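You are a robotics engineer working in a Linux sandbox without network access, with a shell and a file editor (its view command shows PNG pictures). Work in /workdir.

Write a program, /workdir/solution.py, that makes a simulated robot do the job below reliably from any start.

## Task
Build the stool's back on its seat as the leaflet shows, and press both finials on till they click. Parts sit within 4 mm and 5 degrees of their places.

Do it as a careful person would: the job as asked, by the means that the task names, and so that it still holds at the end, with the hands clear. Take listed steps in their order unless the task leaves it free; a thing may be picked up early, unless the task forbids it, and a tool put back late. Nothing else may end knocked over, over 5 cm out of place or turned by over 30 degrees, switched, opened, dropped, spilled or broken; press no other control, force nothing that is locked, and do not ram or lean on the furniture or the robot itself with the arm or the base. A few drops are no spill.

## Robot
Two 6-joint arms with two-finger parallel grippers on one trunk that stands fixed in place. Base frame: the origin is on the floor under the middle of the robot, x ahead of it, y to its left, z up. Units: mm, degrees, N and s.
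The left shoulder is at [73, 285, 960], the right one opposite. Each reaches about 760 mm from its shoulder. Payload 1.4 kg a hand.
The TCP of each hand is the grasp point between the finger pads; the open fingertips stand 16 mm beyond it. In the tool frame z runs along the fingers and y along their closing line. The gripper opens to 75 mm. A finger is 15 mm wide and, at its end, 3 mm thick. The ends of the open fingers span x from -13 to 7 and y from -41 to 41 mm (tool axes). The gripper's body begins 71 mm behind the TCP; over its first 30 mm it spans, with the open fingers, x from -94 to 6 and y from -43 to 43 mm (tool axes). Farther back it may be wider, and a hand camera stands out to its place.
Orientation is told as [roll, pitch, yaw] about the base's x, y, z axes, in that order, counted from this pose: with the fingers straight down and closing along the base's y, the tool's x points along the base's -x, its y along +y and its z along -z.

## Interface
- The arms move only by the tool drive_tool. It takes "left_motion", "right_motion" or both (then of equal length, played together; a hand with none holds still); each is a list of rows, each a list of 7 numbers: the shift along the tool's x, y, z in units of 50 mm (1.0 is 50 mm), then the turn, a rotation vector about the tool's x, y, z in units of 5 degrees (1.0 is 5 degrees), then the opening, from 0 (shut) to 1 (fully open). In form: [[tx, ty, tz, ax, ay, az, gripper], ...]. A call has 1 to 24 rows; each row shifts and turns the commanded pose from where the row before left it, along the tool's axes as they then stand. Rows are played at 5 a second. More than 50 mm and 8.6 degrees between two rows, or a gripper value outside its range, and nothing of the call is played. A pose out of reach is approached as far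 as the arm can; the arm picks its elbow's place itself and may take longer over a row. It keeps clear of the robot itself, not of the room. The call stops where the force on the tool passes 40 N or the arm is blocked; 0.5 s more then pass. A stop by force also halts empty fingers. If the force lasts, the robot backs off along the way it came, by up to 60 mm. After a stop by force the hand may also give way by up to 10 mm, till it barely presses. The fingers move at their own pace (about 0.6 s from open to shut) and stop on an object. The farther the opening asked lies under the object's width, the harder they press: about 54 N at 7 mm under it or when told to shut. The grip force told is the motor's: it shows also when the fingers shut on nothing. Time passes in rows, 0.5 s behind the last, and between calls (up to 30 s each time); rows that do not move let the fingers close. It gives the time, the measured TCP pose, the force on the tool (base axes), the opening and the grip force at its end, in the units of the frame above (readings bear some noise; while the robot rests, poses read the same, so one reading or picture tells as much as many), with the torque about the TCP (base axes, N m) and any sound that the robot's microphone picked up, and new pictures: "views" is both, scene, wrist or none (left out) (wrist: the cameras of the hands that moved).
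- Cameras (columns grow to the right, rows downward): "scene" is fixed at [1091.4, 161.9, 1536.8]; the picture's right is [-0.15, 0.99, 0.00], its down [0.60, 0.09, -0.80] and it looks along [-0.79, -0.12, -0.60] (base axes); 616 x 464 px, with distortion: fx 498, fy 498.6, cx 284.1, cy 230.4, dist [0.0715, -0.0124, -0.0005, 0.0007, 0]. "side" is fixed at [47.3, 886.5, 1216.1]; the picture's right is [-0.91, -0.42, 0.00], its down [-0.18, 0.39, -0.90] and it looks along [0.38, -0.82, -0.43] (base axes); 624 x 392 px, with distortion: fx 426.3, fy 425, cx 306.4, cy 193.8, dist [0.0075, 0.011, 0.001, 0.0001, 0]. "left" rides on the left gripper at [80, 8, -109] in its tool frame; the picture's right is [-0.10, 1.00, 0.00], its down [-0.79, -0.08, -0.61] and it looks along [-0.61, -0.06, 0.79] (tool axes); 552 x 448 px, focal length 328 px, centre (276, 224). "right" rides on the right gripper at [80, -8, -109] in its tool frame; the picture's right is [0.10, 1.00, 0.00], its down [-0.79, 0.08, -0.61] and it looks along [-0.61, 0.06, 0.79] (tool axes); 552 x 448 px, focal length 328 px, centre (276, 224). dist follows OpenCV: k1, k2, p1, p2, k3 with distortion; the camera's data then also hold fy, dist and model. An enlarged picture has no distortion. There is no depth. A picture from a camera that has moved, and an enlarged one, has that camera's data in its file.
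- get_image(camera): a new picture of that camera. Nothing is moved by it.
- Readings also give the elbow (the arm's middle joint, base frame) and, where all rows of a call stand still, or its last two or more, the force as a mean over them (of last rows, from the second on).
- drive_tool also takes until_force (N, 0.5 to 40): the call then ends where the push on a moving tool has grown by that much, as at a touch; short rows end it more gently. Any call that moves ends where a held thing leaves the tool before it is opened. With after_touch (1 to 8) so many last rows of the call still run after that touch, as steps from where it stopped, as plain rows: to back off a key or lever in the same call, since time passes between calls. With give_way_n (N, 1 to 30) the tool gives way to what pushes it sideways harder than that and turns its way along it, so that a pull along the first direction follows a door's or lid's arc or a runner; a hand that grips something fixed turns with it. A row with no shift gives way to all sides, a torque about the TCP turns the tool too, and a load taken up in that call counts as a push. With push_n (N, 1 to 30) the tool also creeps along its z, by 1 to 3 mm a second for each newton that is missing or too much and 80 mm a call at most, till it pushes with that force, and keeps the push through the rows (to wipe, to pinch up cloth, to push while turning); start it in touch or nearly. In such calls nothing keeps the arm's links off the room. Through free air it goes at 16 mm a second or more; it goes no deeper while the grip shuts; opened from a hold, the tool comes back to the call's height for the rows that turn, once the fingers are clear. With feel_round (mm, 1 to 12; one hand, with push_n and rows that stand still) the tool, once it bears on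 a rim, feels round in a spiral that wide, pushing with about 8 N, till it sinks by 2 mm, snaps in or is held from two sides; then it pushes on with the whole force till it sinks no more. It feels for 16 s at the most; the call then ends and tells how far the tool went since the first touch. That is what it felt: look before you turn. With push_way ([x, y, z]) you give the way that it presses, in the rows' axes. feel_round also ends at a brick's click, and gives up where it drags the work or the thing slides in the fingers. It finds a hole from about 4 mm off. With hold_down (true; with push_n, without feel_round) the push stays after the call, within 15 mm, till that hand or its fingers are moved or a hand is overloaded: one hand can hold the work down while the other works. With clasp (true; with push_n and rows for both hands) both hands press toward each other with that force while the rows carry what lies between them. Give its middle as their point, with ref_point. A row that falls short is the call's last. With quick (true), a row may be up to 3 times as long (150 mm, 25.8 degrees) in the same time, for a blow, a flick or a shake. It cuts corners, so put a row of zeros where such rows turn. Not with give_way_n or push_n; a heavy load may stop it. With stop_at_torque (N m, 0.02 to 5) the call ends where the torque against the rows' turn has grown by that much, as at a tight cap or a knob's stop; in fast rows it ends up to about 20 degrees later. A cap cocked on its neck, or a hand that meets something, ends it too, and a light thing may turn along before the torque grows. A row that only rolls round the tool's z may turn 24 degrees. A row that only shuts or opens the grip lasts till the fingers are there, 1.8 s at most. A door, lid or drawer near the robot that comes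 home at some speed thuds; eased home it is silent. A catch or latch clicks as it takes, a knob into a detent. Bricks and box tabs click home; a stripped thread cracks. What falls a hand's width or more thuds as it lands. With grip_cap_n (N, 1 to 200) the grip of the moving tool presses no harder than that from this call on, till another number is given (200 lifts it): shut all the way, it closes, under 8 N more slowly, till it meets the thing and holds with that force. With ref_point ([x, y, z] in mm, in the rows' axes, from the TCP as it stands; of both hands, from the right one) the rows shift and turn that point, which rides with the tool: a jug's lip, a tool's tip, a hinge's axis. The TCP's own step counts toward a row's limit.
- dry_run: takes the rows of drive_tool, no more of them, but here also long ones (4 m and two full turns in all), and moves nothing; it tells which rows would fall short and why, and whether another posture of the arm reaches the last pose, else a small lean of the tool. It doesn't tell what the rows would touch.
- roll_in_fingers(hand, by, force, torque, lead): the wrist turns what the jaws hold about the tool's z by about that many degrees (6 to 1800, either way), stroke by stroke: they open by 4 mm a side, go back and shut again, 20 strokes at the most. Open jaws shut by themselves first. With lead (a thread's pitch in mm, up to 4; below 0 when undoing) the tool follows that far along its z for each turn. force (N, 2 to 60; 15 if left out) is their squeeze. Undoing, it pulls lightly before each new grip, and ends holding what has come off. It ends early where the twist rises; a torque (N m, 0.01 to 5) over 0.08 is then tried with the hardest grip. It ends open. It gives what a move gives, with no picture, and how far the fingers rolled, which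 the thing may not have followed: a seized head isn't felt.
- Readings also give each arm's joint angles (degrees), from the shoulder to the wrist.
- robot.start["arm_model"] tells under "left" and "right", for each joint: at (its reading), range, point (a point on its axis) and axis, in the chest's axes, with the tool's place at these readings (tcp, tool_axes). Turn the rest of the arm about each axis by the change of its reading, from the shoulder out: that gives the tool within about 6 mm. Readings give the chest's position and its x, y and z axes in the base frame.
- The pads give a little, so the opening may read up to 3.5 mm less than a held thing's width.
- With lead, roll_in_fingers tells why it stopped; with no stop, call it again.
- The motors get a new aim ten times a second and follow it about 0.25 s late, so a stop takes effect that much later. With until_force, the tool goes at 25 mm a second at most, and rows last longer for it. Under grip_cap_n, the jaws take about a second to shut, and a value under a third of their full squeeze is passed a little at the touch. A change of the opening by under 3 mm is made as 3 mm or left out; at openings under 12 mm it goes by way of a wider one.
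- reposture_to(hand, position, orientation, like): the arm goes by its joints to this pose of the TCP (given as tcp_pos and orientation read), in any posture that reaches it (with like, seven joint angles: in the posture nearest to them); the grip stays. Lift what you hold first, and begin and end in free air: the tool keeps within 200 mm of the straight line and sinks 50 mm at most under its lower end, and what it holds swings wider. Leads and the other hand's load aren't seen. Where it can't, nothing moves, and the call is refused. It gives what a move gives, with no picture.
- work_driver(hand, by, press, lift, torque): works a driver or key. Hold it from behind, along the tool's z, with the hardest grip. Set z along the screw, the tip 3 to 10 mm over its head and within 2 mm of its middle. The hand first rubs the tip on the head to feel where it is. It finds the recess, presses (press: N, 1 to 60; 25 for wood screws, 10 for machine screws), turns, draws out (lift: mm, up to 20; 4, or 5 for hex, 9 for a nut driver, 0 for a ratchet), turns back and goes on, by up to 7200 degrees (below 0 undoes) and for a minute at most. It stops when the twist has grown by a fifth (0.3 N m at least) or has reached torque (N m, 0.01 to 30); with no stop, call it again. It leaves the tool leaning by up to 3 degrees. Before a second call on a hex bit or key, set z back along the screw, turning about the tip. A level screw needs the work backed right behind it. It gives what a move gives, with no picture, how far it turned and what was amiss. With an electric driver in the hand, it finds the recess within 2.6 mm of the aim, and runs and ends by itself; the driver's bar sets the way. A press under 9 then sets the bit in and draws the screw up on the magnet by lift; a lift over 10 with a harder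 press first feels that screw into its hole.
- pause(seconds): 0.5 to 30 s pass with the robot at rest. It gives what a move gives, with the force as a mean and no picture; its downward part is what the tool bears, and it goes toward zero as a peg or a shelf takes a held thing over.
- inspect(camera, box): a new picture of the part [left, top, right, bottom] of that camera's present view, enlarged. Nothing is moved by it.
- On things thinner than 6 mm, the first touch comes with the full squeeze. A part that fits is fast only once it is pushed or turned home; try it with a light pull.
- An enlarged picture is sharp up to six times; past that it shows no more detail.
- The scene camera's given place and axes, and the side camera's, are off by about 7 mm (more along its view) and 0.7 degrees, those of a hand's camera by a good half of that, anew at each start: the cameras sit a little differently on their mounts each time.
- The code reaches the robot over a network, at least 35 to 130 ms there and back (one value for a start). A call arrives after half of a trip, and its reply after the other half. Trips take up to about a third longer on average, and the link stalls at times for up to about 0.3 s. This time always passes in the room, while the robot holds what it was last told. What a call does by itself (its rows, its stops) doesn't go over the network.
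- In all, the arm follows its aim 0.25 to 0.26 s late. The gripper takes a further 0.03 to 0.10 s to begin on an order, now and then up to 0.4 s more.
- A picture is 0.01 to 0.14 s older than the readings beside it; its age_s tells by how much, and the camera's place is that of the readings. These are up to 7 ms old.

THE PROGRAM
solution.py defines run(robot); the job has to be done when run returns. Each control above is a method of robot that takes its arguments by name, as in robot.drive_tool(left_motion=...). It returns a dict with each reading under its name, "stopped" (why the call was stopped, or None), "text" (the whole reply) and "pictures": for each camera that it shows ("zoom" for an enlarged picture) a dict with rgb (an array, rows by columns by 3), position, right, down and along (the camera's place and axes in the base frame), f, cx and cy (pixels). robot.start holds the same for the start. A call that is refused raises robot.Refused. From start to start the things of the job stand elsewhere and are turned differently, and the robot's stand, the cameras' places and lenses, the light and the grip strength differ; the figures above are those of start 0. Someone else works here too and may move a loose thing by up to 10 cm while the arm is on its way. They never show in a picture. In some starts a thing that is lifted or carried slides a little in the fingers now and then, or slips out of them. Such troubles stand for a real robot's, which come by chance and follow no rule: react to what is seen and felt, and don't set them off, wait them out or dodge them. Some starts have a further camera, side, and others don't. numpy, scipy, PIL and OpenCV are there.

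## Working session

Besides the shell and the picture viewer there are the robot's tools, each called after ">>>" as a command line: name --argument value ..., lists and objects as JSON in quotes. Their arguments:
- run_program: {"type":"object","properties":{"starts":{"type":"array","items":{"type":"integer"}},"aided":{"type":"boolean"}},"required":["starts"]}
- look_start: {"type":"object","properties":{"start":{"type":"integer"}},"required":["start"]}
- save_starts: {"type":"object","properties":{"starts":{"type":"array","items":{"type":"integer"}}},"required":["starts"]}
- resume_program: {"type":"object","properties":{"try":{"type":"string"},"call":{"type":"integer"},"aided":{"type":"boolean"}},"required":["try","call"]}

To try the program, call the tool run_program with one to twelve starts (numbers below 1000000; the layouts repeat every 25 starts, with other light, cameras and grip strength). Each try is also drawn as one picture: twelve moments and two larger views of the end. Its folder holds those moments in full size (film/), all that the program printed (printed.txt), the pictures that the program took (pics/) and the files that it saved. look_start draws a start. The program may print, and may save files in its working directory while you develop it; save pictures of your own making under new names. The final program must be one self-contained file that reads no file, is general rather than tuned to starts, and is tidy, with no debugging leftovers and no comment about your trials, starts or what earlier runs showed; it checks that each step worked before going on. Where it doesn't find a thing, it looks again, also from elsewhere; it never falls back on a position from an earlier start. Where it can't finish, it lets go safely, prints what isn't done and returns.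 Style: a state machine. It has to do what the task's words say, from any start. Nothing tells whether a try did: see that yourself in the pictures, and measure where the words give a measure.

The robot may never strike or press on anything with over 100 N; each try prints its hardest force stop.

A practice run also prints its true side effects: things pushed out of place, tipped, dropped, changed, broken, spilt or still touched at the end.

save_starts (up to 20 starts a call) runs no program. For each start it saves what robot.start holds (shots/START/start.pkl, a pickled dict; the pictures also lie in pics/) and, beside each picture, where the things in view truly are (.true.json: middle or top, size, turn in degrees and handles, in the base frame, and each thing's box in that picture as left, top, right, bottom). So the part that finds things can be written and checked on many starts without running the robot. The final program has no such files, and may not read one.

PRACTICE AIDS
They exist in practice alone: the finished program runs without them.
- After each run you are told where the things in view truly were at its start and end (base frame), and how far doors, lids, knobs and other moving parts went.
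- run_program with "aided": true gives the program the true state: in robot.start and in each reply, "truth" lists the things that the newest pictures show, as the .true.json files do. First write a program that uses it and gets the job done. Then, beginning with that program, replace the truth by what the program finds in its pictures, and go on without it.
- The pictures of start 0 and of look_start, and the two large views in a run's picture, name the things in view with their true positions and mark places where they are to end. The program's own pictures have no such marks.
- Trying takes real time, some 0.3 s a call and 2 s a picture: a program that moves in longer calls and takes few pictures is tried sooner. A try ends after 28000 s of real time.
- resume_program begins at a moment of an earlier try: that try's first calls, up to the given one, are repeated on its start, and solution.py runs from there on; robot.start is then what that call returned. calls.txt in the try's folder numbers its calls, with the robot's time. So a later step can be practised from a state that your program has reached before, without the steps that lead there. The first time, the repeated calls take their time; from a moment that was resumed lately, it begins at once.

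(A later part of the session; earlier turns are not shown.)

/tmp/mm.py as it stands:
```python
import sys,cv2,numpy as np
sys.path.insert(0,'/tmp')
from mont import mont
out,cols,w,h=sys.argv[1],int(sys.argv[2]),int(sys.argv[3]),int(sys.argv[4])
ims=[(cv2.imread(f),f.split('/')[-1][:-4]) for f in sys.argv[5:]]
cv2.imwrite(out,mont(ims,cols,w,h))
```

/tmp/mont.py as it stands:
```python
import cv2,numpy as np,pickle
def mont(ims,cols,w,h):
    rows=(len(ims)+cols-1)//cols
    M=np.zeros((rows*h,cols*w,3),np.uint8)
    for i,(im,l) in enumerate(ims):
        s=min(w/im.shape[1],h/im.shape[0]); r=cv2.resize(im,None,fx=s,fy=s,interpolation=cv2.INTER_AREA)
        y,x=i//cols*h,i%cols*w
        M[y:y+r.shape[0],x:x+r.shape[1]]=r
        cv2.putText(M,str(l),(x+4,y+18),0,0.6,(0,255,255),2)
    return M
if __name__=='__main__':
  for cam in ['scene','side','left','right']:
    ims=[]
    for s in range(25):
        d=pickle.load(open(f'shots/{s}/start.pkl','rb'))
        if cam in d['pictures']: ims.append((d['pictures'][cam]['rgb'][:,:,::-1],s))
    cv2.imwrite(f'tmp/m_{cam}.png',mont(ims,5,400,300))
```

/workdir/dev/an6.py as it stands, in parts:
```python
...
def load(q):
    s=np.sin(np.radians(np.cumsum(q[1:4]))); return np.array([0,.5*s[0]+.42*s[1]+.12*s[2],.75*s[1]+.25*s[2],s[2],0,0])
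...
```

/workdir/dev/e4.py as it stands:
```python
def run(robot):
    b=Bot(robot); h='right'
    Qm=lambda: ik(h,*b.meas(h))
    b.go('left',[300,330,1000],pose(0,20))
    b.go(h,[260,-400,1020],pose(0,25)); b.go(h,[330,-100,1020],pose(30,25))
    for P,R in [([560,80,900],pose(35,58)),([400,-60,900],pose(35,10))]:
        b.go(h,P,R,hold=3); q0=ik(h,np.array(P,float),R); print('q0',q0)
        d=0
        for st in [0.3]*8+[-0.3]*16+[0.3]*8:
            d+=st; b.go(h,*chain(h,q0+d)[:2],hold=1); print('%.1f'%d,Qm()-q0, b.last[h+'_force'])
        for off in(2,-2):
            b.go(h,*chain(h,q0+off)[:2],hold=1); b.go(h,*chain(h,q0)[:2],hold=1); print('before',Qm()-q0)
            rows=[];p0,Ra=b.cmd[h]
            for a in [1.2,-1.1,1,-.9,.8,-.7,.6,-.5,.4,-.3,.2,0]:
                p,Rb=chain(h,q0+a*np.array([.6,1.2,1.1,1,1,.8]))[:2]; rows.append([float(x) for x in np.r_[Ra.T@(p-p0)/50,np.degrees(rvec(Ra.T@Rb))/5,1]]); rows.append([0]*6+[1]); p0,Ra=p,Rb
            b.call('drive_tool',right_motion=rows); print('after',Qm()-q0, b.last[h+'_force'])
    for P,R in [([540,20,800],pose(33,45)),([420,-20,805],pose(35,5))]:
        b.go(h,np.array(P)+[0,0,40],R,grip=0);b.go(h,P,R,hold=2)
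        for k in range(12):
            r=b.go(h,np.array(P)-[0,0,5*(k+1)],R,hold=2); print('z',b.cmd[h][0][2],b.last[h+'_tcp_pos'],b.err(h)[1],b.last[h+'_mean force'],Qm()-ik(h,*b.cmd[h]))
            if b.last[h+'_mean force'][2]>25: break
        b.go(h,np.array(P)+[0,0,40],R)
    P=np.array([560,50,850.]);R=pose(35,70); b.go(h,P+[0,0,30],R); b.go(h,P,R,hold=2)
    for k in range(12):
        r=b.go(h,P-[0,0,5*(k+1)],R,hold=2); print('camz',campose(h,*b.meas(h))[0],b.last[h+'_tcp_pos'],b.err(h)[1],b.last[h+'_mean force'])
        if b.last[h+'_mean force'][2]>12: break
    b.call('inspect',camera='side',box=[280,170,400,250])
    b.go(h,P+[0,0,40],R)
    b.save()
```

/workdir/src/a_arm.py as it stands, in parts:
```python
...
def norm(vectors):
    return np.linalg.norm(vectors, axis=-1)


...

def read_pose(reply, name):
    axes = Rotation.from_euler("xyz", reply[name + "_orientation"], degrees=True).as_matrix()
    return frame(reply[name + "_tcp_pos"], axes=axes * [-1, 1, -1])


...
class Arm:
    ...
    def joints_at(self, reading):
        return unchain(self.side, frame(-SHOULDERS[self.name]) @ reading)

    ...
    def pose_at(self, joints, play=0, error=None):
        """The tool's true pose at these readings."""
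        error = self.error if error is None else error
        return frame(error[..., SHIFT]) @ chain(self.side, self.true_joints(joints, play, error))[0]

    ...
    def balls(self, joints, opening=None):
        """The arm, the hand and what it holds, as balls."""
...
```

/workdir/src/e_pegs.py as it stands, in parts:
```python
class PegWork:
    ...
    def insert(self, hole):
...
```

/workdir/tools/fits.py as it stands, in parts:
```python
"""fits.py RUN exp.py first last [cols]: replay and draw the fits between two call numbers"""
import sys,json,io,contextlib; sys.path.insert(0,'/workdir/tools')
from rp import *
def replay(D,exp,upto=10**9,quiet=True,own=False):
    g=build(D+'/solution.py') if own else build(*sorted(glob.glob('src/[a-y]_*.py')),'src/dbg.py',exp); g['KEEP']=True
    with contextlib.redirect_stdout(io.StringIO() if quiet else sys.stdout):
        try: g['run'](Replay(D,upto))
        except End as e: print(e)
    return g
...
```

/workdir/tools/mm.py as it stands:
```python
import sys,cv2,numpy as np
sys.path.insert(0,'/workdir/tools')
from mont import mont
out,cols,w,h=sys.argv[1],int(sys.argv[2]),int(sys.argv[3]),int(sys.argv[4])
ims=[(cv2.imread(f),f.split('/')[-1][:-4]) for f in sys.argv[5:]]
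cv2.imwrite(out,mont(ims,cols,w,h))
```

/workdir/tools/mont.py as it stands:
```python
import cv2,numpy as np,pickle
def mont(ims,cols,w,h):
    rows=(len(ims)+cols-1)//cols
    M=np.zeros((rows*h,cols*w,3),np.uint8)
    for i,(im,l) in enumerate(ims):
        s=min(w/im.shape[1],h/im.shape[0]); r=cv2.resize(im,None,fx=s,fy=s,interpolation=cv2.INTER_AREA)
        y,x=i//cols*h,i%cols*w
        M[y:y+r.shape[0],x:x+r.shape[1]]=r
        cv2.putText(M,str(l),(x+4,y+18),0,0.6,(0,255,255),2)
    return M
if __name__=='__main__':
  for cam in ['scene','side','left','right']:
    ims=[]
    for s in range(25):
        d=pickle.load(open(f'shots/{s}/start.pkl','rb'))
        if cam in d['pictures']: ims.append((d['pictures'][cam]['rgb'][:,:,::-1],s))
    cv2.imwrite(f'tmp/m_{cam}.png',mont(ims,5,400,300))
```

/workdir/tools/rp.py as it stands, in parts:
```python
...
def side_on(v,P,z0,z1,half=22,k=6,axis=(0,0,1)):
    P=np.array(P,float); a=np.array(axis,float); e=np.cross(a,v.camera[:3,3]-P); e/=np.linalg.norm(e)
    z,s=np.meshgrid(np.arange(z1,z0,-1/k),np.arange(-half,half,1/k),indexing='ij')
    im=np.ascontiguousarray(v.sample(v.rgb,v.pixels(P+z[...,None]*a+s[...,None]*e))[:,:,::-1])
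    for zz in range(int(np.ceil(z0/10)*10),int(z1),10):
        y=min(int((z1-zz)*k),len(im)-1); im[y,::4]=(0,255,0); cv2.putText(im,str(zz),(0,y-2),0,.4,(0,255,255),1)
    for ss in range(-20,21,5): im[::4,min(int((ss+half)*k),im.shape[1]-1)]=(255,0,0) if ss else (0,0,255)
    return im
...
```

View /workdir/tmp/a.png

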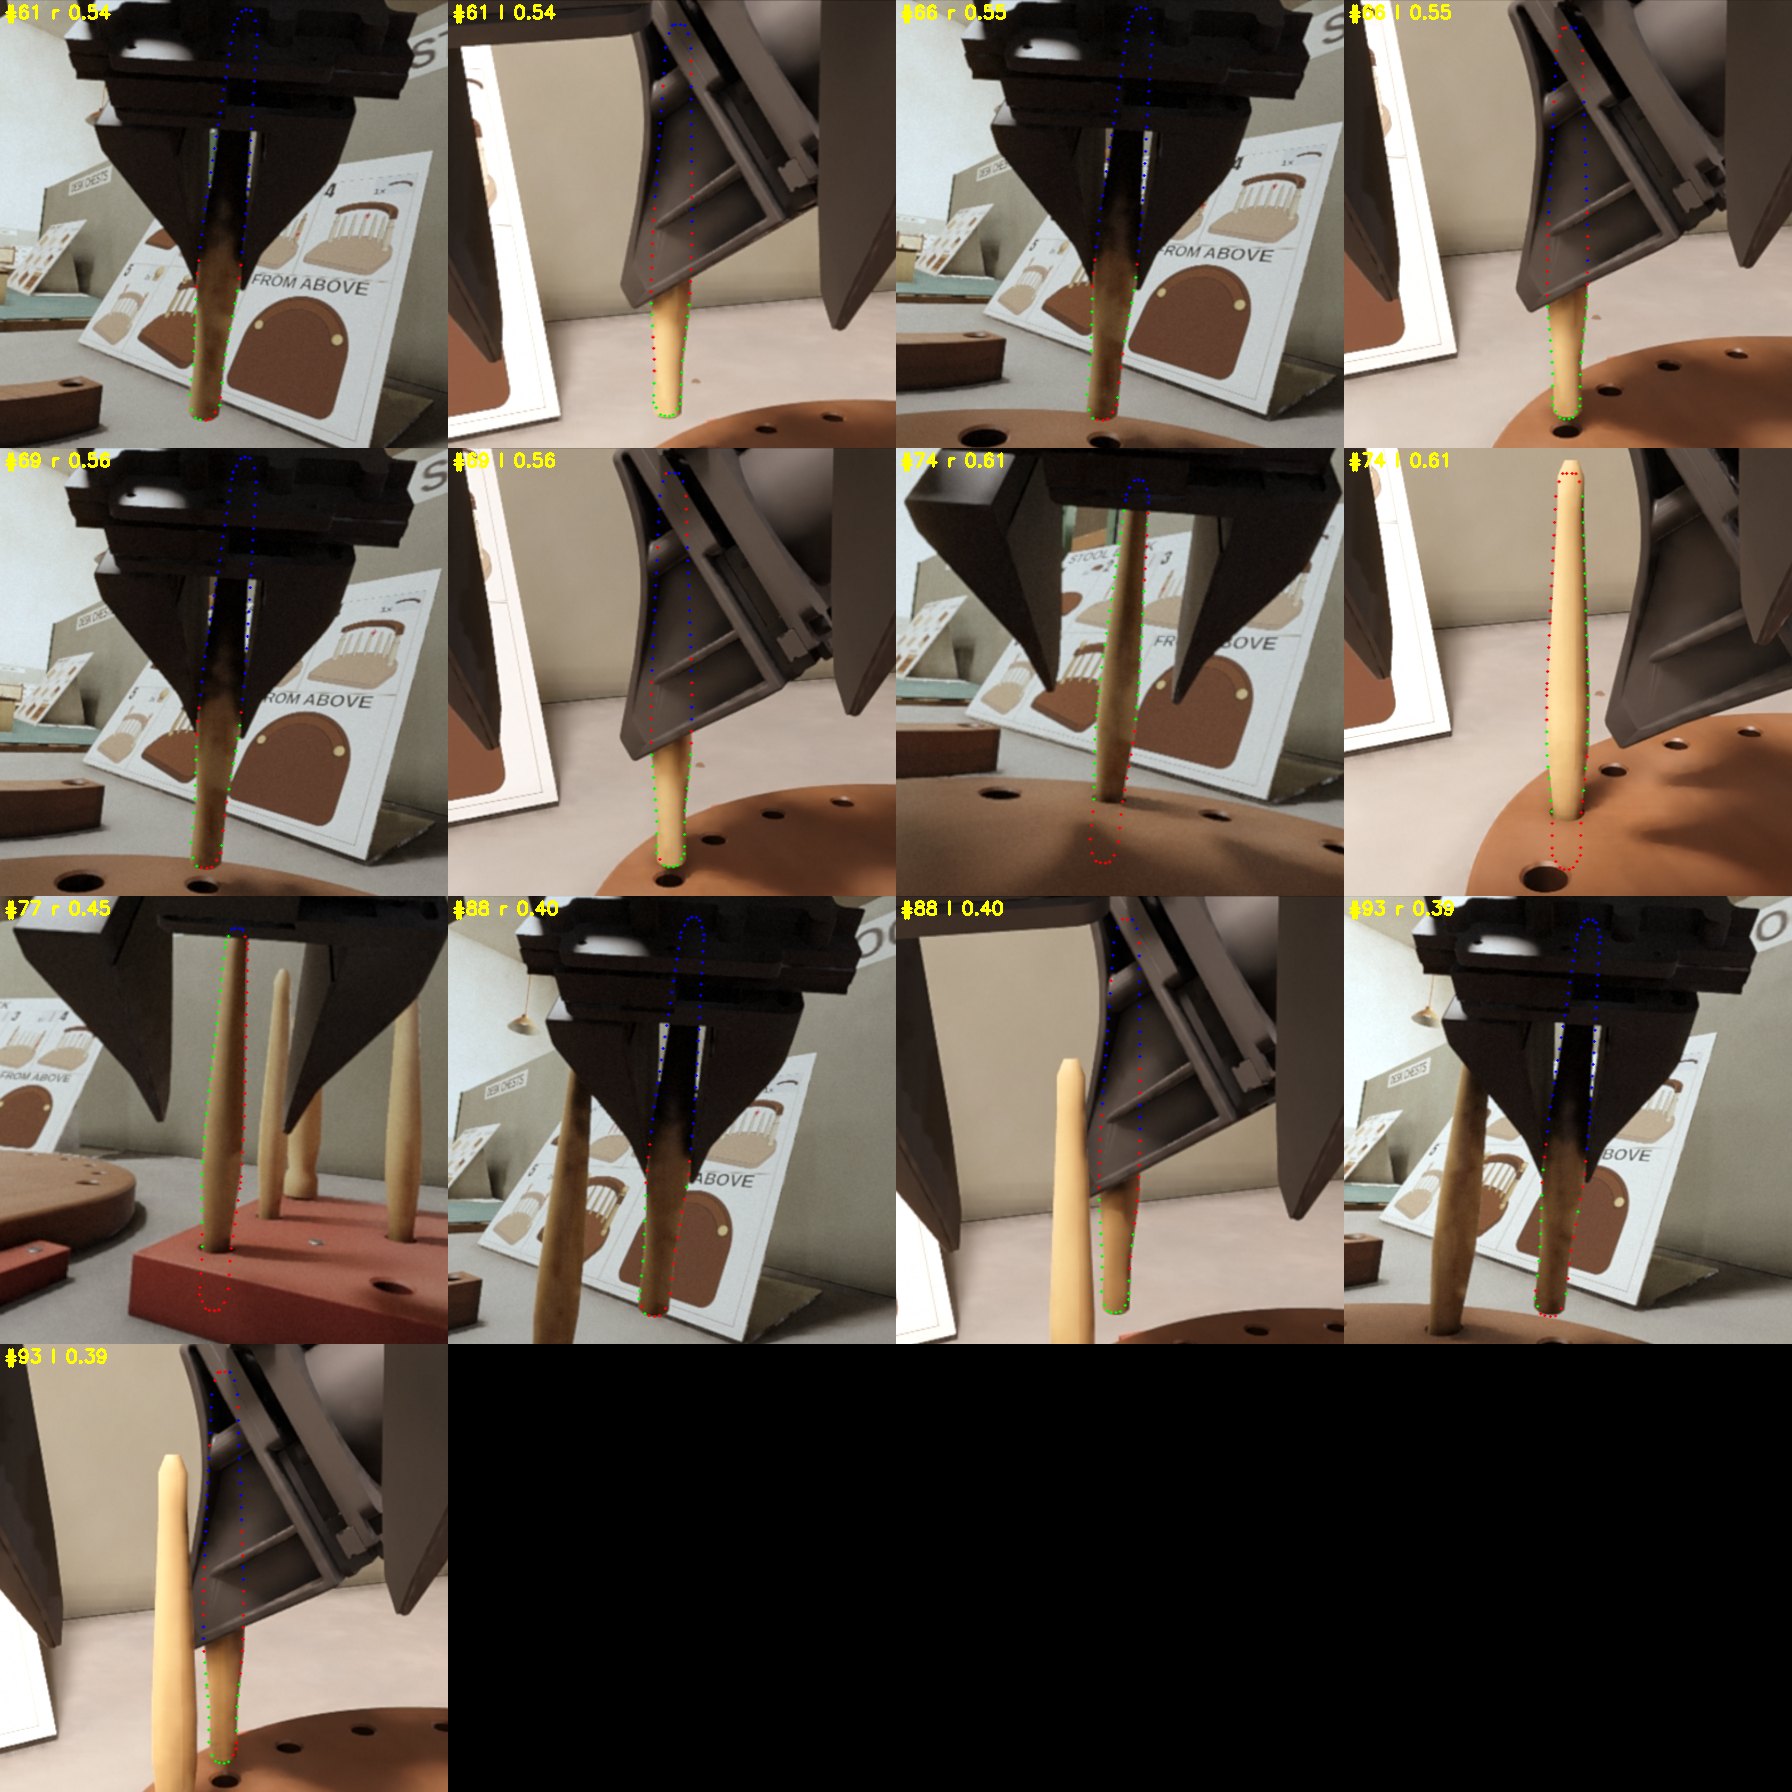

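```bash
cd /workdir; rm -f tmp/a.png; cat > dev/t4.py <<'E'
import sys; sys.path.insert(0,'/workdir/tools')
from fits import *
g=replay('runs/013_start13','own',94,own=True)
ims=[]
for part,views,pose,r,n,cams in g['FITS']:
    if n in (61,69,74,93):
        v=views[1]; cam=cams[1]
        class V: pass
        w=V(); w.camera=cam; w.rgb=v.rgb; w.sample=v.sample; w.pixels=lambda p,cam=cam,v=v: g['rays'](cam,p)*v.focal+v.centre
        P=r[0][:3,3]; ax=r[0][:3,2]
        if n==74: P=np.r_[P[:2],-20]
        im=side_on(w,P,-10,175,half=15,k=8,axis=ax); ims.append(im)
        if n in(74,61):
            for h in range(0,170,4):
                row=im[int((175-h)*8)-3:int((175-h)*8)-1].mean(0); sat=(row[:,2]-row[:,0])/(row[:,2]+1)
                base=(sat[:20].mean()+sat[-20:].mean())/2; top=sat[100:140].mean()
                print(n,h,round(((sat-base)/(top-base)>.5).sum()/8,1),end='; ')
cv2.imwrite('tmp/a.png',np.hstack(ims))
E
python dev/t4.py
```

```text
61 0 12.0; 61 4 12.0; 61 8 12.1; 61 12 12.4; 61 16 12.0; 61 20 12.5; 61 24 12.0; 61 28 12.8; 61 32 13.5; 61 36 14.4; 61 40 15.5; 61 44 15.9; 61 48 16.2; 61 52 15.9; 61 56 10.1; 61 60 23.8; 61 64 21.9; 61 68 23.8; 61 72 18.2; 61 76 16.6; 61 80 28.8; 61 84 3.8; 61 88 14.5; 61 92 12.4; 61 96 17.1; 61 100 23.9; 61 104 15.9; 61 108 15.8; 61 112 25.0; 61 116 26.9; 61 120 23.4; 61 124 24.2; 61 128 18.2; 61 132 14.4; 61 136 14.2; 61 140 23.8; 61 144 13.1; 61 148 5.2; 61 152 21.0; 61 156 17.5; 61 160 24.8; 61 164 17.6; 61 168 13.0; 74 0 22.2; 74 4 16.4; 74 8 15.5; 74 12 15.4; 74 16 15.0; 74 20 20.5; 74 24 8.8; 74 28 17.2; 74 32 19.0; 74 36 25.2; 74 40 15.2; 74 44 21.8; 74 48 22.2; 74 52 16.9; 74 56 16.9; 74 60 16.2; 74 64 16.9; 74 68 16.9; 74 72 18.9; 74 76 16.2; 74 80 15.5; 74 84 15.5; 74 88 15.0; 74 92 14.9; 74 96 14.4; 74 100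 12.4; 74 104 13.1; 74 108 11.1; 74 112 11.2; 74 116 11.2; 74 120 9.5; 74 124 11.6; 74 128 11.0; 74 132 10.9; 74 136 10.2; 74 140 9.6; 74 144 9.8; 74 148 9.5; 74 152 9.1; 74 156 9.0; 74 160 7.0; 74 164 6.9; 74 168 7.0; 
```

View /workdir/tmp/a.png

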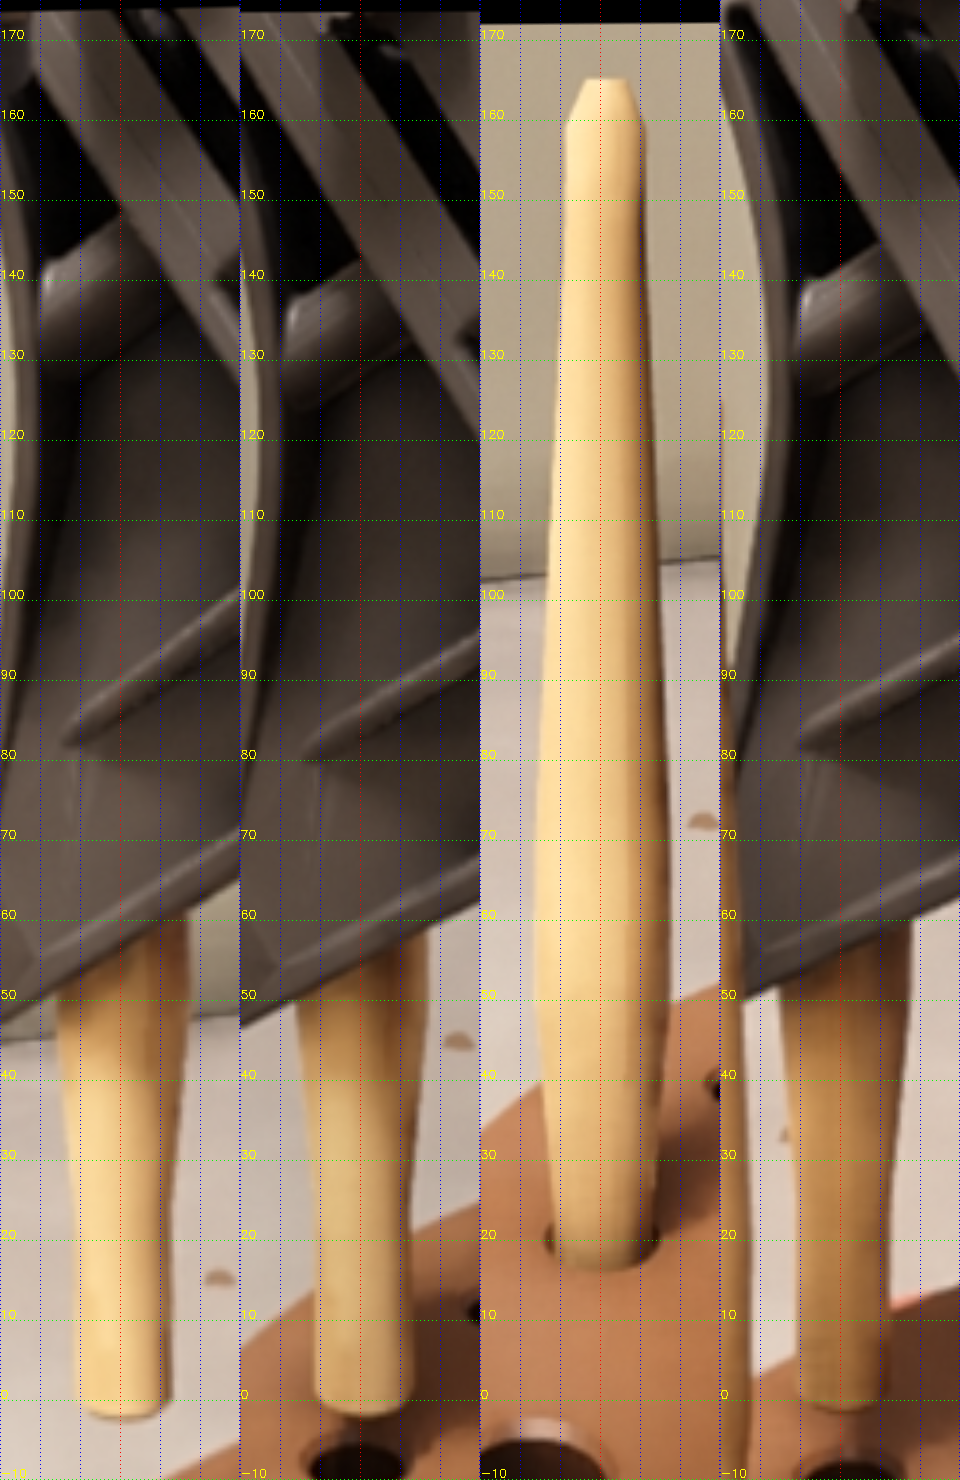

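```bash
cd /workdir; head -30 runs/013_start13/calls.txt | cut -c1-160; ls shots/0 shots/0/pics; python - <<'E'
import json,glob,numpy as np
for s in range(25):
    T={}
    for f in glob.glob(f'shots/{s}/pics/*.true.json'):
        d=json.load(open(f))
        d=d if isinstance(d,list) else d.get('things',d)
        for t in d:
            p=t.get('middle',t.get('top')); T[(t['name'],tuple(np.round(p)))]=t
    if s==0:
        for t in T.values(): print(t)
    seat=[k[1] for k in T if 'seat' in k[0]][0]
    print(s,seat,[(k[0][:9],(np.array(k[1])-seat)[:2].astype(int).tolist(),T[k].get('turn')) for k in T if not any(w in k[0] for w in('spindle','post','seat'))])
E
```

```text
1 1.8 s drive_tool
2 3.4 s pause
3 3.5 s get_image
4 5.6 s drive_tool
5 7.2 s pause
6 7.3 s get_image
7 9.5 s drive_tool
8 11.1 s pause
9 11.2 s get_image
10 14.0 s drive_tool
11 15.7 s pause
12 15.8 s get_image
13 18.4 s drive_tool
14 20.0 s pause
15 20.1 s get_image
16 22.5 s drive_tool
17 24.1 s pause
18 24.2 s get_image
19 27.2 s drive_tool
20 28.8 s pause
21 31.9 s drive_tool
22 33.5 s pause
23 33.6 s get_image
24 36.6 s drive_tool
25 38.2 s pause
26 38.3 s get_image
27 42.6 s drive_tool
28 44.2 s pause
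29 44.4 s get_image
30 48.5 s drive_tool
shots/0:
pics
start.pkl

shots/0/pics:
000_left.json
000_left.png
000_left.true.json
000_right.json
000_right.png
000_right.true.json
000_scene.json
000_scene.png
000_scene.true.json
000_side.json
000_side.png
000_side.true.jsonAttributeError: 'NoneType' object has no attribute 'rint'

The above exception was the direct cause of the following exception:

Traceback (most recent call last):
  File "<stdin>", line 8, in <module>
TypeError: loop of ufunc does not support argument 0 of type NoneType which has no callable rint method
```

```bash
cd /workdir; cat shots/0/pics/000_side.true.json | head -c 2500; echo; cat shots/0/pics/000_scene.true.json | tail -c 900
```

```text
{"time_s": 0.0, "things": [{"name": "back post", "centre": [475.0, -340.0, 842.0], "size": [26.0, 26.0, 194.0], "yaw": -90.0, "tilt": 0, "foot_top_z": [745.0, 939.0], "box": [344, 96, 353, 149]}, {"name": "spindle", "centre": [405.0, -200.0, 827.0], "size": [17.0, 17.0, 164.0], "yaw": -90.0, "tilt": 0, "foot_top_z": [745.0, 909.0], "box": [352, 116, 358, 167]}, {"name": "spindle", "centre": [335.0, -270.0, 827.0], "size": [17.0, 17.0, 164.0], "yaw": -90.0, "tilt": 0, "foot_top_z": [745.0, 909.0], "box": [382, 114, 389, 162]}, {"name": "spindle", "centre": [405.0, -270.0, 827.0], "size": [17.0, 17.0, 164.0], "yaw": -90.0, "tilt": 0, "foot_top_z": [745.0, 909.0], "box": [359, 110, 366, 159]}, {"name": "spindle", "centre": [405.0, -340.0, 827.0], "size": [17.0, 17.0, 164.0], "yaw": -90.0, "tilt": 0, "foot_top_z": [745.0, 909.0], "box": [366, 114, 373, 151]}, {"name": "spindle", "centre": [475.0, -270.0, 827.0], "size": [17.0, 17.0, 164.0], "yaw": -90.0, "tilt": 0, "foot_top_z": [745.0, 909.0], "box": [338, 108, 343, 155]}, {"name": "spindle", "centre": [335.0, -200.0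, 827.0], "size": [17.0, 17.0, 164.0], "yaw": -90.0, "tilt": 0, "foot_top_z": [745.0, 909.0], "box": [375, 127, 383, 170]}, {"name": "back post", "centre": [475.0, -200.0, 842.0], "size": [26.0, 26.0, 194.0], "yaw": -90.0, "tilt": 0, "foot_top_z": [745.0, 939.0], "box": [327, 103, 337, 164]}, {"name": "back rail", "centre": [357.0, 369.0, 756.0], "size": [284.0, 117.0, 32.0], "yaw": 154.0, "tilt": 0, "foot_top_z": [740.0, 772.0], "box": [208, 247, 319, 350]}, {"name": "ball finial", "centre": [417.0, -463.0, 754.0], "size": [30.0, 30.0, 37.0], "yaw": -75.0, "tilt": 79, "foot_top_z": [736.0, 773.0], "box": [371, 137, 377, 146]}, {"name": "ball finial", "centre": [231.0, -309.0, 754.0], "size": [30.0, 30.0, 37.0], "yaw": 82.0, "tilt": 79, "foot_top_z": [736.0, 773.0], "box": [417, 159, 428, 172]}, {"name": "stool seat", "centre": [358.0, 50.0, 754.0], "size": [320.0, 305.0, 28.0], "yaw": -90.0, "tilt": 0, "foot_top_z": [740.0, 768.0], "box": [273, 177, 415, 259]}]}
": [745.0, 909.0], "box": [163, 241, 178, 295]}, {"name": "back post", "centre": [475.0, -200.0, 842.0], "size": [26.0, 26.0, 194.0], "yaw": -90.0, "tilt": 0, "foot_top_z": [745.0, 939.0], "box": [133, 275, 155, 325]}, {"name": "back rail", "centre": [357.0, 369.0, 756.0], "size": [284.0, 117.0, 32.0], "yaw": 154.0, "tilt": 0, "foot_top_z": [740.0, 772.0], "box": [405, 291, 487, 355]}, {"name": "ball finial", "centre": [417.0, -463.0, 754.0], "size": [30.0, 30.0, 37.0], "yaw": -75.0, "tilt": 79, "foot_top_z": [736.0, 773.0], "box": [32, 304, 53, 315]}, {"name": "ball finial", "centre": [231.0, -309.0, 754.0], "size": [30.0, 30.0, 37.0], "yaw": 82.0, "tilt": 79, "foot_top_z": [736.0, 773.0], "box": [140, 255, 154, 268]}, {"name": "stool seat", "centre": [358.0, 50.0, 754.0], "size": [320.0, 305.0, 28.0], "yaw": -90.0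, "tilt": 0, "foot_top_z": [740.0, 768.0], "box": [210, 259, 362, 346]}]}
```

```bash
cd /workdir; cat > tools/lay.py <<'E'
import json,glob,numpy as np
def layout(s):
    T={}
    for f in glob.glob(f'/workdir/shots/{s}/pics/*.true.json'):
        for t in json.load(open(f))['things']: T[(t['name'],tuple(t['centre']))]=t
    return list(T.values())
if __name__=='__main__':
  for s in range(25):
    T=layout(s); seat=np.array([t['centre'] for t in T if 'seat' in t['name']][0])
    print(s,seat[:2],[(t['name'][5:9],(np.array(t['centre'])-seat+[7.5,0,0])[:2].astype(int).tolist(),int(t['yaw'])) for t in T if not any(w in t['name'] for w in('spindle','post','seat'))])
E
python tools/lay.py; rm -f tmp/a.png; python tools/mm.py tmp/a.png 3 624 420 shots/5/pics/000_side.png shots/7/pics/000_side.png shots/14/pics/000_side.png runs/013_start13/pics/003_left.png runs/013_start13/pics/051_right.png runs/013_start13/pics/055_right.png 2>&1 | tail -1; ls shots/*/pics/000_side.png | wc -l
```

```text
0 [358.  50.] [('rail', [6, 319], 154), ('fini', [66, -513], -75), ('fini', [-119, -359], 82)]
1 [458.   0.] [('rail', [2, 358], 3), ('fini', [84, -198], 47), ('fini', [-147, -199], -33)]
2 [408. 100.] [('rail', [51, 300], -1), ('fini', [-28, -204], 152), ('fini', [-32, -487], 148)]
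3 [458.   0.] [('rail', [21, 368], -50), ('fini', [35, -494], -106), ('fini', [-121, -254], 154)]
4 [458. 100.] [('rail', [-10, 403], -49), ('fini', [-6, -201], 126), ('fini', [-114, -276], 83)]
5 [358.  50.] [('rail', [79, 321], -36), ('fini', [206, -60], 156), ('fini', [-140, -248], -105)]
6 [408.  50.] [('rail', [92, 328], 119), ('fini', [108, -480], 25), ('fini', [-62, -382], -116)]
7 [408. 100.] [('rail', [-8, 328], 172), ('fini', [69, -517], -144), ('fini', [219, -103], 55)]
8 [508. -50.] [('rail', [-13, 356], 130), ('fini', [-64, -264], 160), ('fini', [-164, -254], 57)]
9 [408. 100.] [('rail', [-12, 366], -97), ('fini', [202, -306], 69), ('fini', [202, -481], 15)]
10 [458.  50.] [('rail', [54, 314], 166), ('fini', [212, -505], 136), ('fini', [-114, -231], 66)]
11 [458. 100.] [('rail', [55, 360], 62), ('fini', [-106, -197], 144), ('fini', [256, -206], -47)]
12 [458. -50.] [('rail', [1, 369], -49), ('fini', [-148, -472], -147), ('fini', [233, -415], 178)]
13 [457. 100.] [('rail', [0, 356], 118), ('fini', [-113, -344], -146), ('fini', [-159, -230], -95)]
14 [458.  50.] [('rail', [25, 325], -143), ('fini', [200, -94], -7), ('fini', [-82, -209], -56)]
15 [408. -50.] [('rail', [17, 364], -55), ('fini', [222, -388], -21), ('fini', [-101, -374], 114)]
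16 [408.   0.] [('rail', [-26, 322], -143), ('fini', [-101, -260], -123), ('fini', [261, -382], -111)]
17 [408. 150.] [('rail', [26, 356], -138), ('fini', [-131, -316], 6), ('fini', [-87, -437], -172)]
18 [458.  50.] [('rail', [44, 377], -90), ('fini', [-123, -285], -127), ('fini', [271, -182], 46)]
19 [458.  50.] [('rail', [7, 312], -30), ('fini', [281, -275], 31), ('fini', [-153, -394], 55)]
20 [458. 100.] [('rail', [-14, 393], 69), ('fini', [285, -356], 121), ('fini', [-84, -436], -136)]
21 [408.   0.] [('rail', [25, 331], -61), ('fini', [-61, -284], 133), ('fini', [-152, -264], -105)]
22 [358. -50.] [('rail', [73, 337], 142), ('fini', [-114, -197], 145), ('fini', [-43, -470], 174)]
23 [508.  50.] [('rail', [-23, 388], -35), ('fini', [-156, -422], 163), ('fini', [-156, -207], 122)]
24 [458. -50.] [('rail', [-21, 332], -48), ('fini', [-108, -485], 19), ('fini', [-126, -374], -105)]
25
```

View /workdir/tmp/a.png

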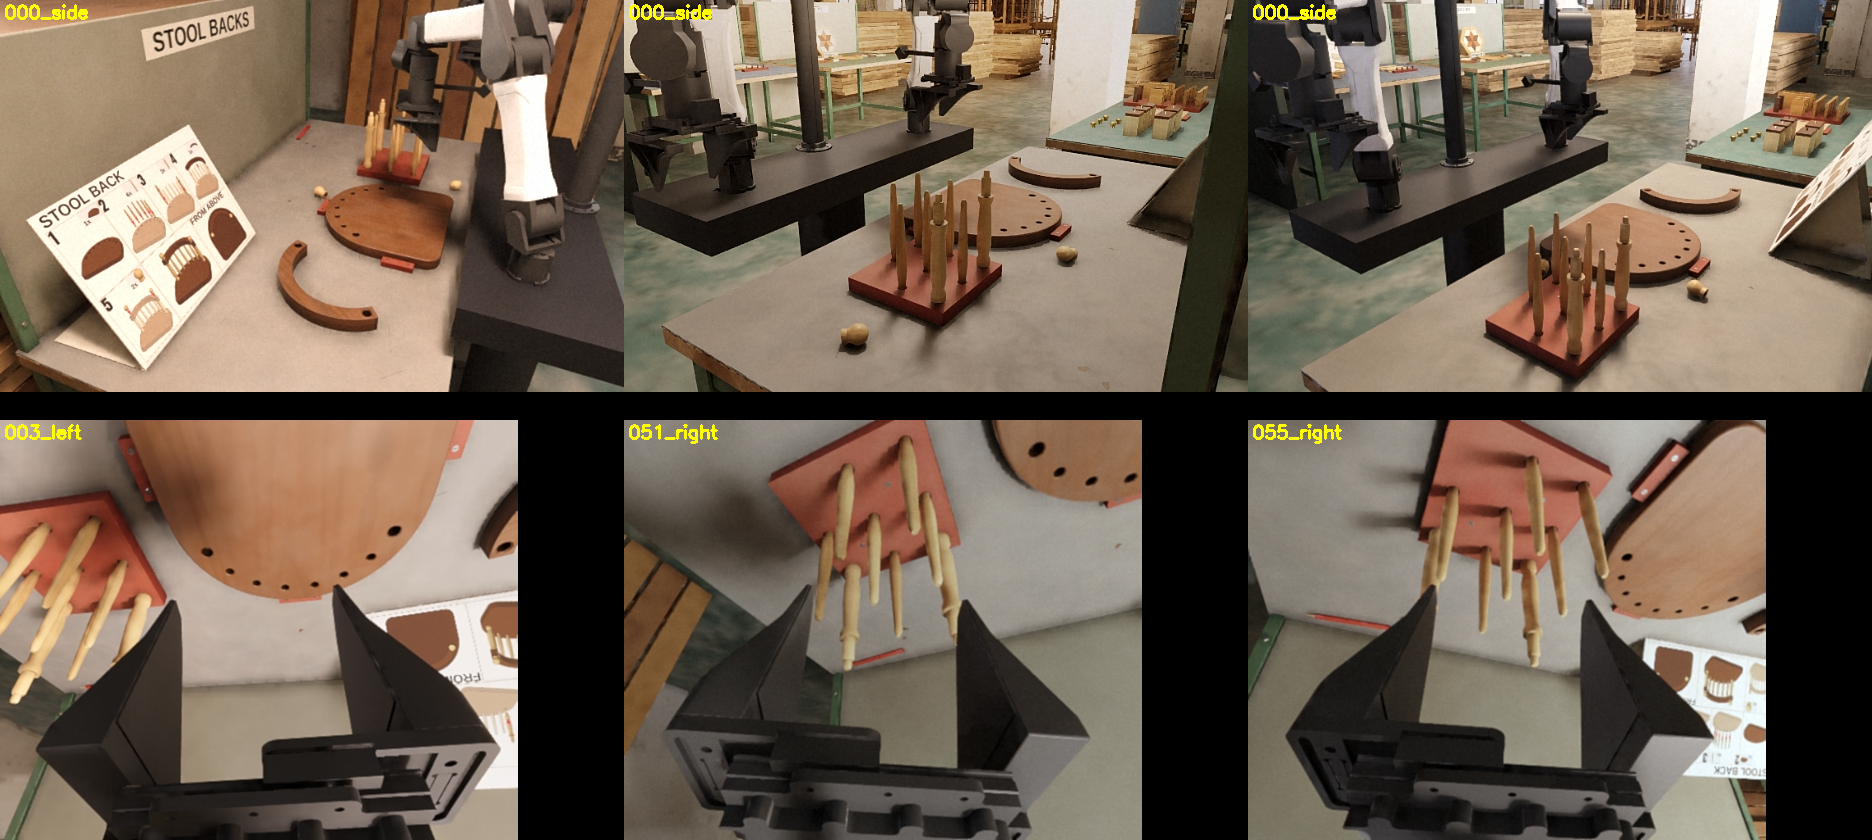

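```bash
cd /workdir; cat > dev/t5.py <<'E'
import sys; sys.path.insert(0,'/workdir/tools')
from fits import *
g=replay('runs/013_start13','own',94,own=True)
R=g['FITS'][-1][1][0].arm
log=R.robot.log
F=np.array([[-113,-344,-14],[-159,-230,-14]])+[-3,-3,0]
for n,e in enumerate(log):
    if 'reply' in e and 'right_tcp_pos' in e['reply'] and n>22 and e['name']=='drive_tool' and 'right_motion' in e['kw']:
        q=R.joints_at(g['read_pose'](e['reply'],'right')); b=R.balls(q)
        d=np.linalg.norm(b[:,None,:3]-F,axis=-1)-b[:,3:]-15
        print(n,len(e['kw']['right_motion']),R.pose_at(q)[:3,3].round(),d.min(0).round(),d.argmin(0),e['reply']['right_force'])
E
python dev/t5.py; cat runs/013_start13/pics/*.true.json 2>/dev/null | head -c 300; python - <<'E'
import pickle
L=pickle.load(open('/workdir/runs/013_start13/log.pkl','rb'))
for n,e in enumerate(L):
    r=e.get('reply',{})
    if 'truth' in r:
        f=[t['centre'] for t in r['truth'] if 'finial' in t['name']]
        if f: print(n,f)
E
```

```text
24 10 [-13. -35. 148.] [326. 253.] [42 51] [6.2, 4.2, 0.4]
27 17 [  25. -111.  152.] [251. 220.] [48 51] [2.4, 1.4, 1.2]
30 16 [ 44. -61. 150.] [263. 254.] [71 71] [-1.5, -0.7, 0.4]
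33 10 [  6. -53.  66.] [210. 122.] [48 48] [3.8, 3.0, -1.6]
36 8 [-45. -37.  92.] [274. 179.] [51 51] [-7.6, -7.9, -0.8]
39 16 [ -71. -256.  268.] [239. 221.] [51 51] [3.7, 4.0, 3.5]
42 10 [ -71. -377.  267.] [216. 265.] [51 51] [4.1, 0.1, 2.8]
45 16 [ -27. -207.  242.] [260. 228.] [51 51] [-4.7, -3.6, -2.8]
48 18 [ -64. -332.   66.] [ 33. 119.] [51 51] [0.4, 0.8, 2.4]
51 9 [ -31. -326.   46.] [ 52. 111.] [48 48] [-3.9, 0.1, 2.9]
52 13 [ -21. -324.   39.] [ 40. 106.] [48 48] [-3.0, -1.0, 3.0]
53 14 [ -19. -323.   42.] [ 40. 105.] [48 48] [-2.7, -1.8, 3.1]
54 3 [ -19. -323.   43.] [ 39. 105.] [48 48] [-1.8, -1.5, 2.2]
55 12 [ -17. -323.   89.] [ 75. 127.] [48 48] [-0.2, -0.2, -4.1]
56 19 [ 85. 100. 102.] [275. 247.] [71 71] [-7.6, -8.0, -0.2]
62 14 [ 85. 103.  77.] [268. 239.] [71 71] [1.0, -1.1, 1.5]
63 15 [ 84. 103.  71.] [267. 237.] [71 71] [1.0, 0.3, 1.6]
64 15 [ 85. 102.  73.] [266. 237.] [71 71] [0.1, -0.5, 1.5]
67 15 [ 87. 101.  71.] [265. 236.] [71 71] [0.5, 1.0, 2.0]
70 14 [ 88. 100.  44.] [258. 228.] [71 71] [-0.4, -0.7, 3.0]
71 3 [ 89. 101.  44.] [258. 228.] [71 71] [-1.8, -1.4, 1.7]
72 11 [60. 70. 62.] [290. 207.] [48 48] [5.0, 6.2, -1.1]
75 15 [ -61. -270.   66.] [75. 88.] [51 51] [-4.5, 0.5, 1.6]
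78 9 [ -28. -257.   45.] [44. 67.] [48 48] [-3.7, 0.3, 2.5]
79 13 [ -18. -253.   40.] [36. 62.] [48 48] [-2.1, -2.3, 2.1]
80 14 [ -18. -252.   43.] [37. 61.] [48 48] [-1.6, -1.6, 3.2]
81 3 [ -17. -252.   43.] [37. 60.] [48 48] [-1.0, -2.5, 2.5]
82 12 [ -16. -251.   87.] [69. 87.] [48 48] [0.3, -1.2, -4.0]
83 12 [113.  69. 100.] [276. 247.] [71 48] [-7.6, -7.8, -0.3]
89 14 [113.  68.  74.] [269. 238.] [71 48] [0.4, 0.0, 1.9]
90 15 [112.  66.  70.] [269. 236.] [71 48] [1.3, 0.0, 1.2]
91 15 [113.  67.  76.] [270. 238.] [71 48] [1.9, -0.1, 1.8]
0 [[336.0, -244.0, 754.0], [290.0, -130.0, 754.0]]
1 [[336.0, -244.0, 754.0], [290.0, -130.0, 754.0]]
2 [[336.0, -244.0, 754.0], [290.0, -130.0, 754.0]]
3 [[336.0, -244.0, 754.0], [290.0, -130.0, 754.0]]
4 [[336.0, -244.0, 754.0], [290.0, -130.0, 754.0]]
5 [[336.0, -244.0, 754.0], [290.0, -130.0, 754.0]]
6 [[336.0, -244.0, 754.0], [290.0, -130.0, 754.0]]
7 [[336.0, -244.0, 754.0], [290.0, -130.0, 754.0]]
8 [[336.0, -244.0, 754.0], [290.0, -130.0, 754.0]]
9 [[336.0, -244.0, 754.0], [290.0, -130.0, 754.0]]
10 [[336.0, -244.0, 754.0], [290.0, -130.0, 754.0]]
11 [[336.0, -244.0, 754.0], [290.0, -130.0, 754.0]]
12 [[336.0, -244.0, 754.0], [290.0, -130.0, 754.0]]
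13 [[336.0, -244.0, 754.0], [290.0, -130.0, 754.0]]
14 [[336.0, -244.0, 754.0], [290.0, -130.0, 754.0]]
15 [[336.0, -244.0, 754.0], [290.0, -130.0, 754.0]]
16 [[336.0, -244.0, 754.0], [290.0, -130.0, 754.0]]
17 [[336.0, -244.0, 754.0], [290.0, -130.0, 754.0]]
18 [[336.0, -244.0, 754.0], [290.0, -130.0, 754.0]]
19 [[336.0, -244.0, 754.0], [290.0, -130.0, 754.0]]
20 [[336.0, -244.0, 754.0], [290.0, -130.0, 754.0]]
21 [[336.0, -244.0, 754.0], [290.0, -130.0, 754.0]]
22 [[336.0, -244.0, 754.0], [290.0, -130.0, 754.0]]
23 [[336.0, -244.0, 754.0], [290.0, -130.0, 754.0]]
24 [[336.0, -244.0, 754.0], [290.0, -130.0, 754.0]]
25 [[336.0, -244.0, 754.0], [290.0, -130.0, 754.0]]
26 [[336.0, -244.0, 754.0], [290.0, -130.0, 754.0]]
27 [[336.0, -244.0, 754.0], [290.0, -130.0, 754.0]]
28 [[336.0, -244.0, 754.0], [290.0, -130.0, 754.0]]
29 [[336.0, -244.0, 754.0], [290.0, -130.0, 754.0]]
30 [[336.0, -244.0, 754.0], [290.0, -130.0, 754.0]]
31 [[336.0, -244.0, 754.0], [290.0, -130.0, 754.0]]
32 [[336.0, -244.0, 754.0], [290.0, -130.0, 754.0]]
33 [[336.0, -244.0, 754.0], [290.0, -130.0, 754.0]]
34 [[336.0, -244.0, 754.0], [290.0, -130.0, 754.0]]
35 [[336.0, -244.0, 754.0], [290.0, -130.0, 754.0]]
36 [[336.0, -244.0, 754.0], [290.0, -130.0, 754.0]]
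37 [[336.0, -244.0, 754.0], [290.0, -130.0, 754.0]]
38 [[336.0, -244.0, 754.0], [290.0, -130.0, 754.0]]
39 [[336.0, -244.0, 754.0], [290.0, -130.0, 754.0]]
40 [[336.0, -244.0, 754.0], [290.0, -130.0, 754.0]]
41 [[336.0, -244.0, 754.0], [290.0, -130.0, 754.0]]
42 [[336.0, -244.0, 754.0], [290.0, -130.0, 754.0]]
43 [[336.0, -244.0, 754.0], [290.0, -130.0, 754.0]]
44 [[336.0, -244.0, 754.0], [290.0, -130.0, 754.0]]
45 [[336.0, -244.0, 754.0], [290.0, -130.0, 754.0]]
46 [[336.0, -244.0, 754.0], [290.0, -130.0, 754.0]]
47 [[336.0, -244.0, 754.0], [290.0, -130.0, 754.0]]
48 [[336.0, -244.0, 754.0], [290.0, -130.0, 754.0]]
49 [[336.0, -244.0, 754.0], [290.0, -130.0, 754.0]]
50 [[336.0, -244.0, 754.0], [290.0, -130.0, 754.0]]
51 [[336.0, -244.0, 754.0], [290.0, -130.0, 754.0]]
52 [[336.0, -244.0, 754.0], [290.0, -130.0, 754.0]]
53 [[336.0, -244.0, 754.0], [290.0, -130.0, 754.0]]
54 [[336.0, -244.0, 754.0], [290.0, -130.0, 754.0]]
55 [[334.0, -242.0, 754.0], [290.0, -130.0, 754.0]]
56 [[334.0, -242.0, 754.0], [290.0, -130.0, 754.0]]
57 [[334.0, -242.0, 754.0], [290.0, -130.0, 754.0]]
58 [[334.0, -242.0, 754.0], [290.0, -130.0, 754.0]]
59 [[334.0, -242.0, 754.0], [290.0, -130.0, 754.0]]
60 [[334.0, -242.0, 754.0], [290.0, -130.0, 754.0]]
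61 [[334.0, -242.0, 754.0], [290.0, -130.0, 754.0]]
62 [[334.0, -242.0, 754.0], [290.0, -130.0, 754.0]]
63 [[334.0, -242.0, 754.0], [290.0, -130.0, 754.0]]
64 [[334.0, -242.0, 754.0], [290.0, -130.0, 754.0]]
65 [[334.0, -242.0, 754.0], [290.0, -130.0, 754.0]]
66 [[334.0, -242.0, 754.0], [290.0, -130.0, 754.0]]
67 [[334.0, -242.0, 754.0], [290.0, -130.0, 754.0]]
68 [[334.0, -242.0, 754.0], [290.0, -130.0, 754.0]]
69 [[334.0, -242.0, 754.0], [290.0, -130.0, 754.0]]
70 [[334.0, -242.0, 754.0], [290.0, -130.0, 754.0]]
71 [[334.0, -242.0, 754.0], [290.0, -130.0, 754.0]]
72 [[334.0, -242.0, 754.0], [290.0, -130.0, 754.0]]
73 [[334.0, -242.0, 754.0], [290.0, -130.0, 754.0]]
74 [[334.0, -242.0, 754.0], [290.0, -130.0, 754.0]]
75 [[334.0, -242.0, 754.0], [290.0, -130.0, 754.0]]
76 [[334.0, -242.0, 754.0], [290.0, -130.0, 754.0]]
77 [[334.0, -242.0, 754.0], [290.0, -130.0, 754.0]]
78 [[334.0, -242.0, 754.0], [290.0, -130.0, 754.0]]
79 [[334.0, -242.0, 754.0], [290.0, -130.0, 754.0]]
80 [[334.0, -242.0, 754.0], [290.0, -130.0, 754.0]]
81 [[334.0, -242.0, 754.0], [290.0, -130.0, 754.0]]
82 [[334.0, -242.0, 754.0], [290.0, -130.0, 754.0]]
83 [[334.0, -242.0, 754.0], [290.0, -130.0, 754.0]]
84 [[334.0, -242.0, 754.0], [290.0, -130.0, 754.0]]
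85 [[334.0, -242.0, 754.0], [290.0, -130.0, 754.0]]
86 [[334.0, -242.0, 754.0], [290.0, -130.0, 754.0]]
87 [[334.0, -242.0, 754.0], [290.0, -130.0, 754.0]]
88 [[334.0, -242.0, 754.0], [290.0, -130.0, 754.0]]
89 [[334.0, -242.0, 754.0], [290.0, -130.0, 754.0]]
90 [[334.0, -242.0, 754.0], [290.0, -130.0, 754.0]]
91 [[334.0, -242.0, 754.0], [290.0, -130.0, 754.0]]
92 [[334.0, -242.0, 754.0], [290.0, -130.0, 754.0]]
93 [[334.0, -242.0, 754.0], [290.0, -130.0, 754.0]]
```

```bash
cd /workdir; ls runs/013_start13/film; sed -n 50,58p runs/013_start13/calls.txt; python - <<'E'
import pickle
L=pickle.load(open('/workdir/runs/013_start13/log.pkl','rb'))
for n in (54,55,56,93):
    print(n,[(t['centre'],t['yaw'],t['tilt']) for t in L[n]['reply']['truth'] if 'finial' in t['name']], L[n]['reply'].get('text')[:600] if n==55 else '')
E
rm -f tmp/a.png; python tools/mm.py tmp/a.png 3 640 480 $(ls runs/013_start13/film/* | sed -n 5,10p)
```

```text
00_0s.png
01_11s.png
02_32s.png
03_44s.png
04_57s.png
05_69s.png
06_91s.png
07_105s.png
08_121s.png
09_138s.png
10_161s.png
11_173s.png
50 85.3 s get_image
51 87.8 s drive_tool
52 91.0 s drive_tool
53 94.4 s drive_tool
54 95.9 s drive_tool
55 98.9 s drive_tool
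56 103.9 s drive_tool
57 105.5 s pause
58 107.9 s drive_tool
54 [([336.0, -244.0, 754.0], -146.0, 79), ([290.0, -130.0, 754.0], -95.0, 79)] 
55 [([334.0, -242.0, 754.0], 170.0, 79), ([290.0, -130.0, 754.0], -95.0, 79)] clock: 98.9
left_tcp_pos: [343.2, 360.4, 1056.6]
left_orientation: [-0.1, -30.3, 12.3]
left_force: [1.1, 0.0, 0.4]
left_mean force: [1.03, -0.11, 0.27]
left_torque: [0.02, -0.06, 0.06]
left_width: 75.0
left_finger_force: 0.1
left_joint angles: [-12.0, -12.3, 0.0, 100.4, 61.7, 90.1, 0.2]
left_elbow: [24.1, 291.9, 1218.2]
right_tcp_pos: [438.3, -217.5, 859.2]
right_orientation: [4.6, -59.4, 6.4]
right_force: [-0.2, -0.2, -4.1]
right_mean force: [-0.08, -0.84, -4.04]
right_torque: [-0.01, -0.08, 0.04]
right_width: 15.6
right_finger_force: 53.8
right_joint angles: [12.2, 7.1, 0.0, 150.2, -36.9, 90
56 [([334.0, -242.0, 754.0], 170.0, 79), ([290.0, -130.0, 754.0], -95.0, 79)] 
93 [([334.0, -242.0, 754.0], 170.0, 79), ([290.0, -130.0, 754.0], -95.0, 79)] 
```

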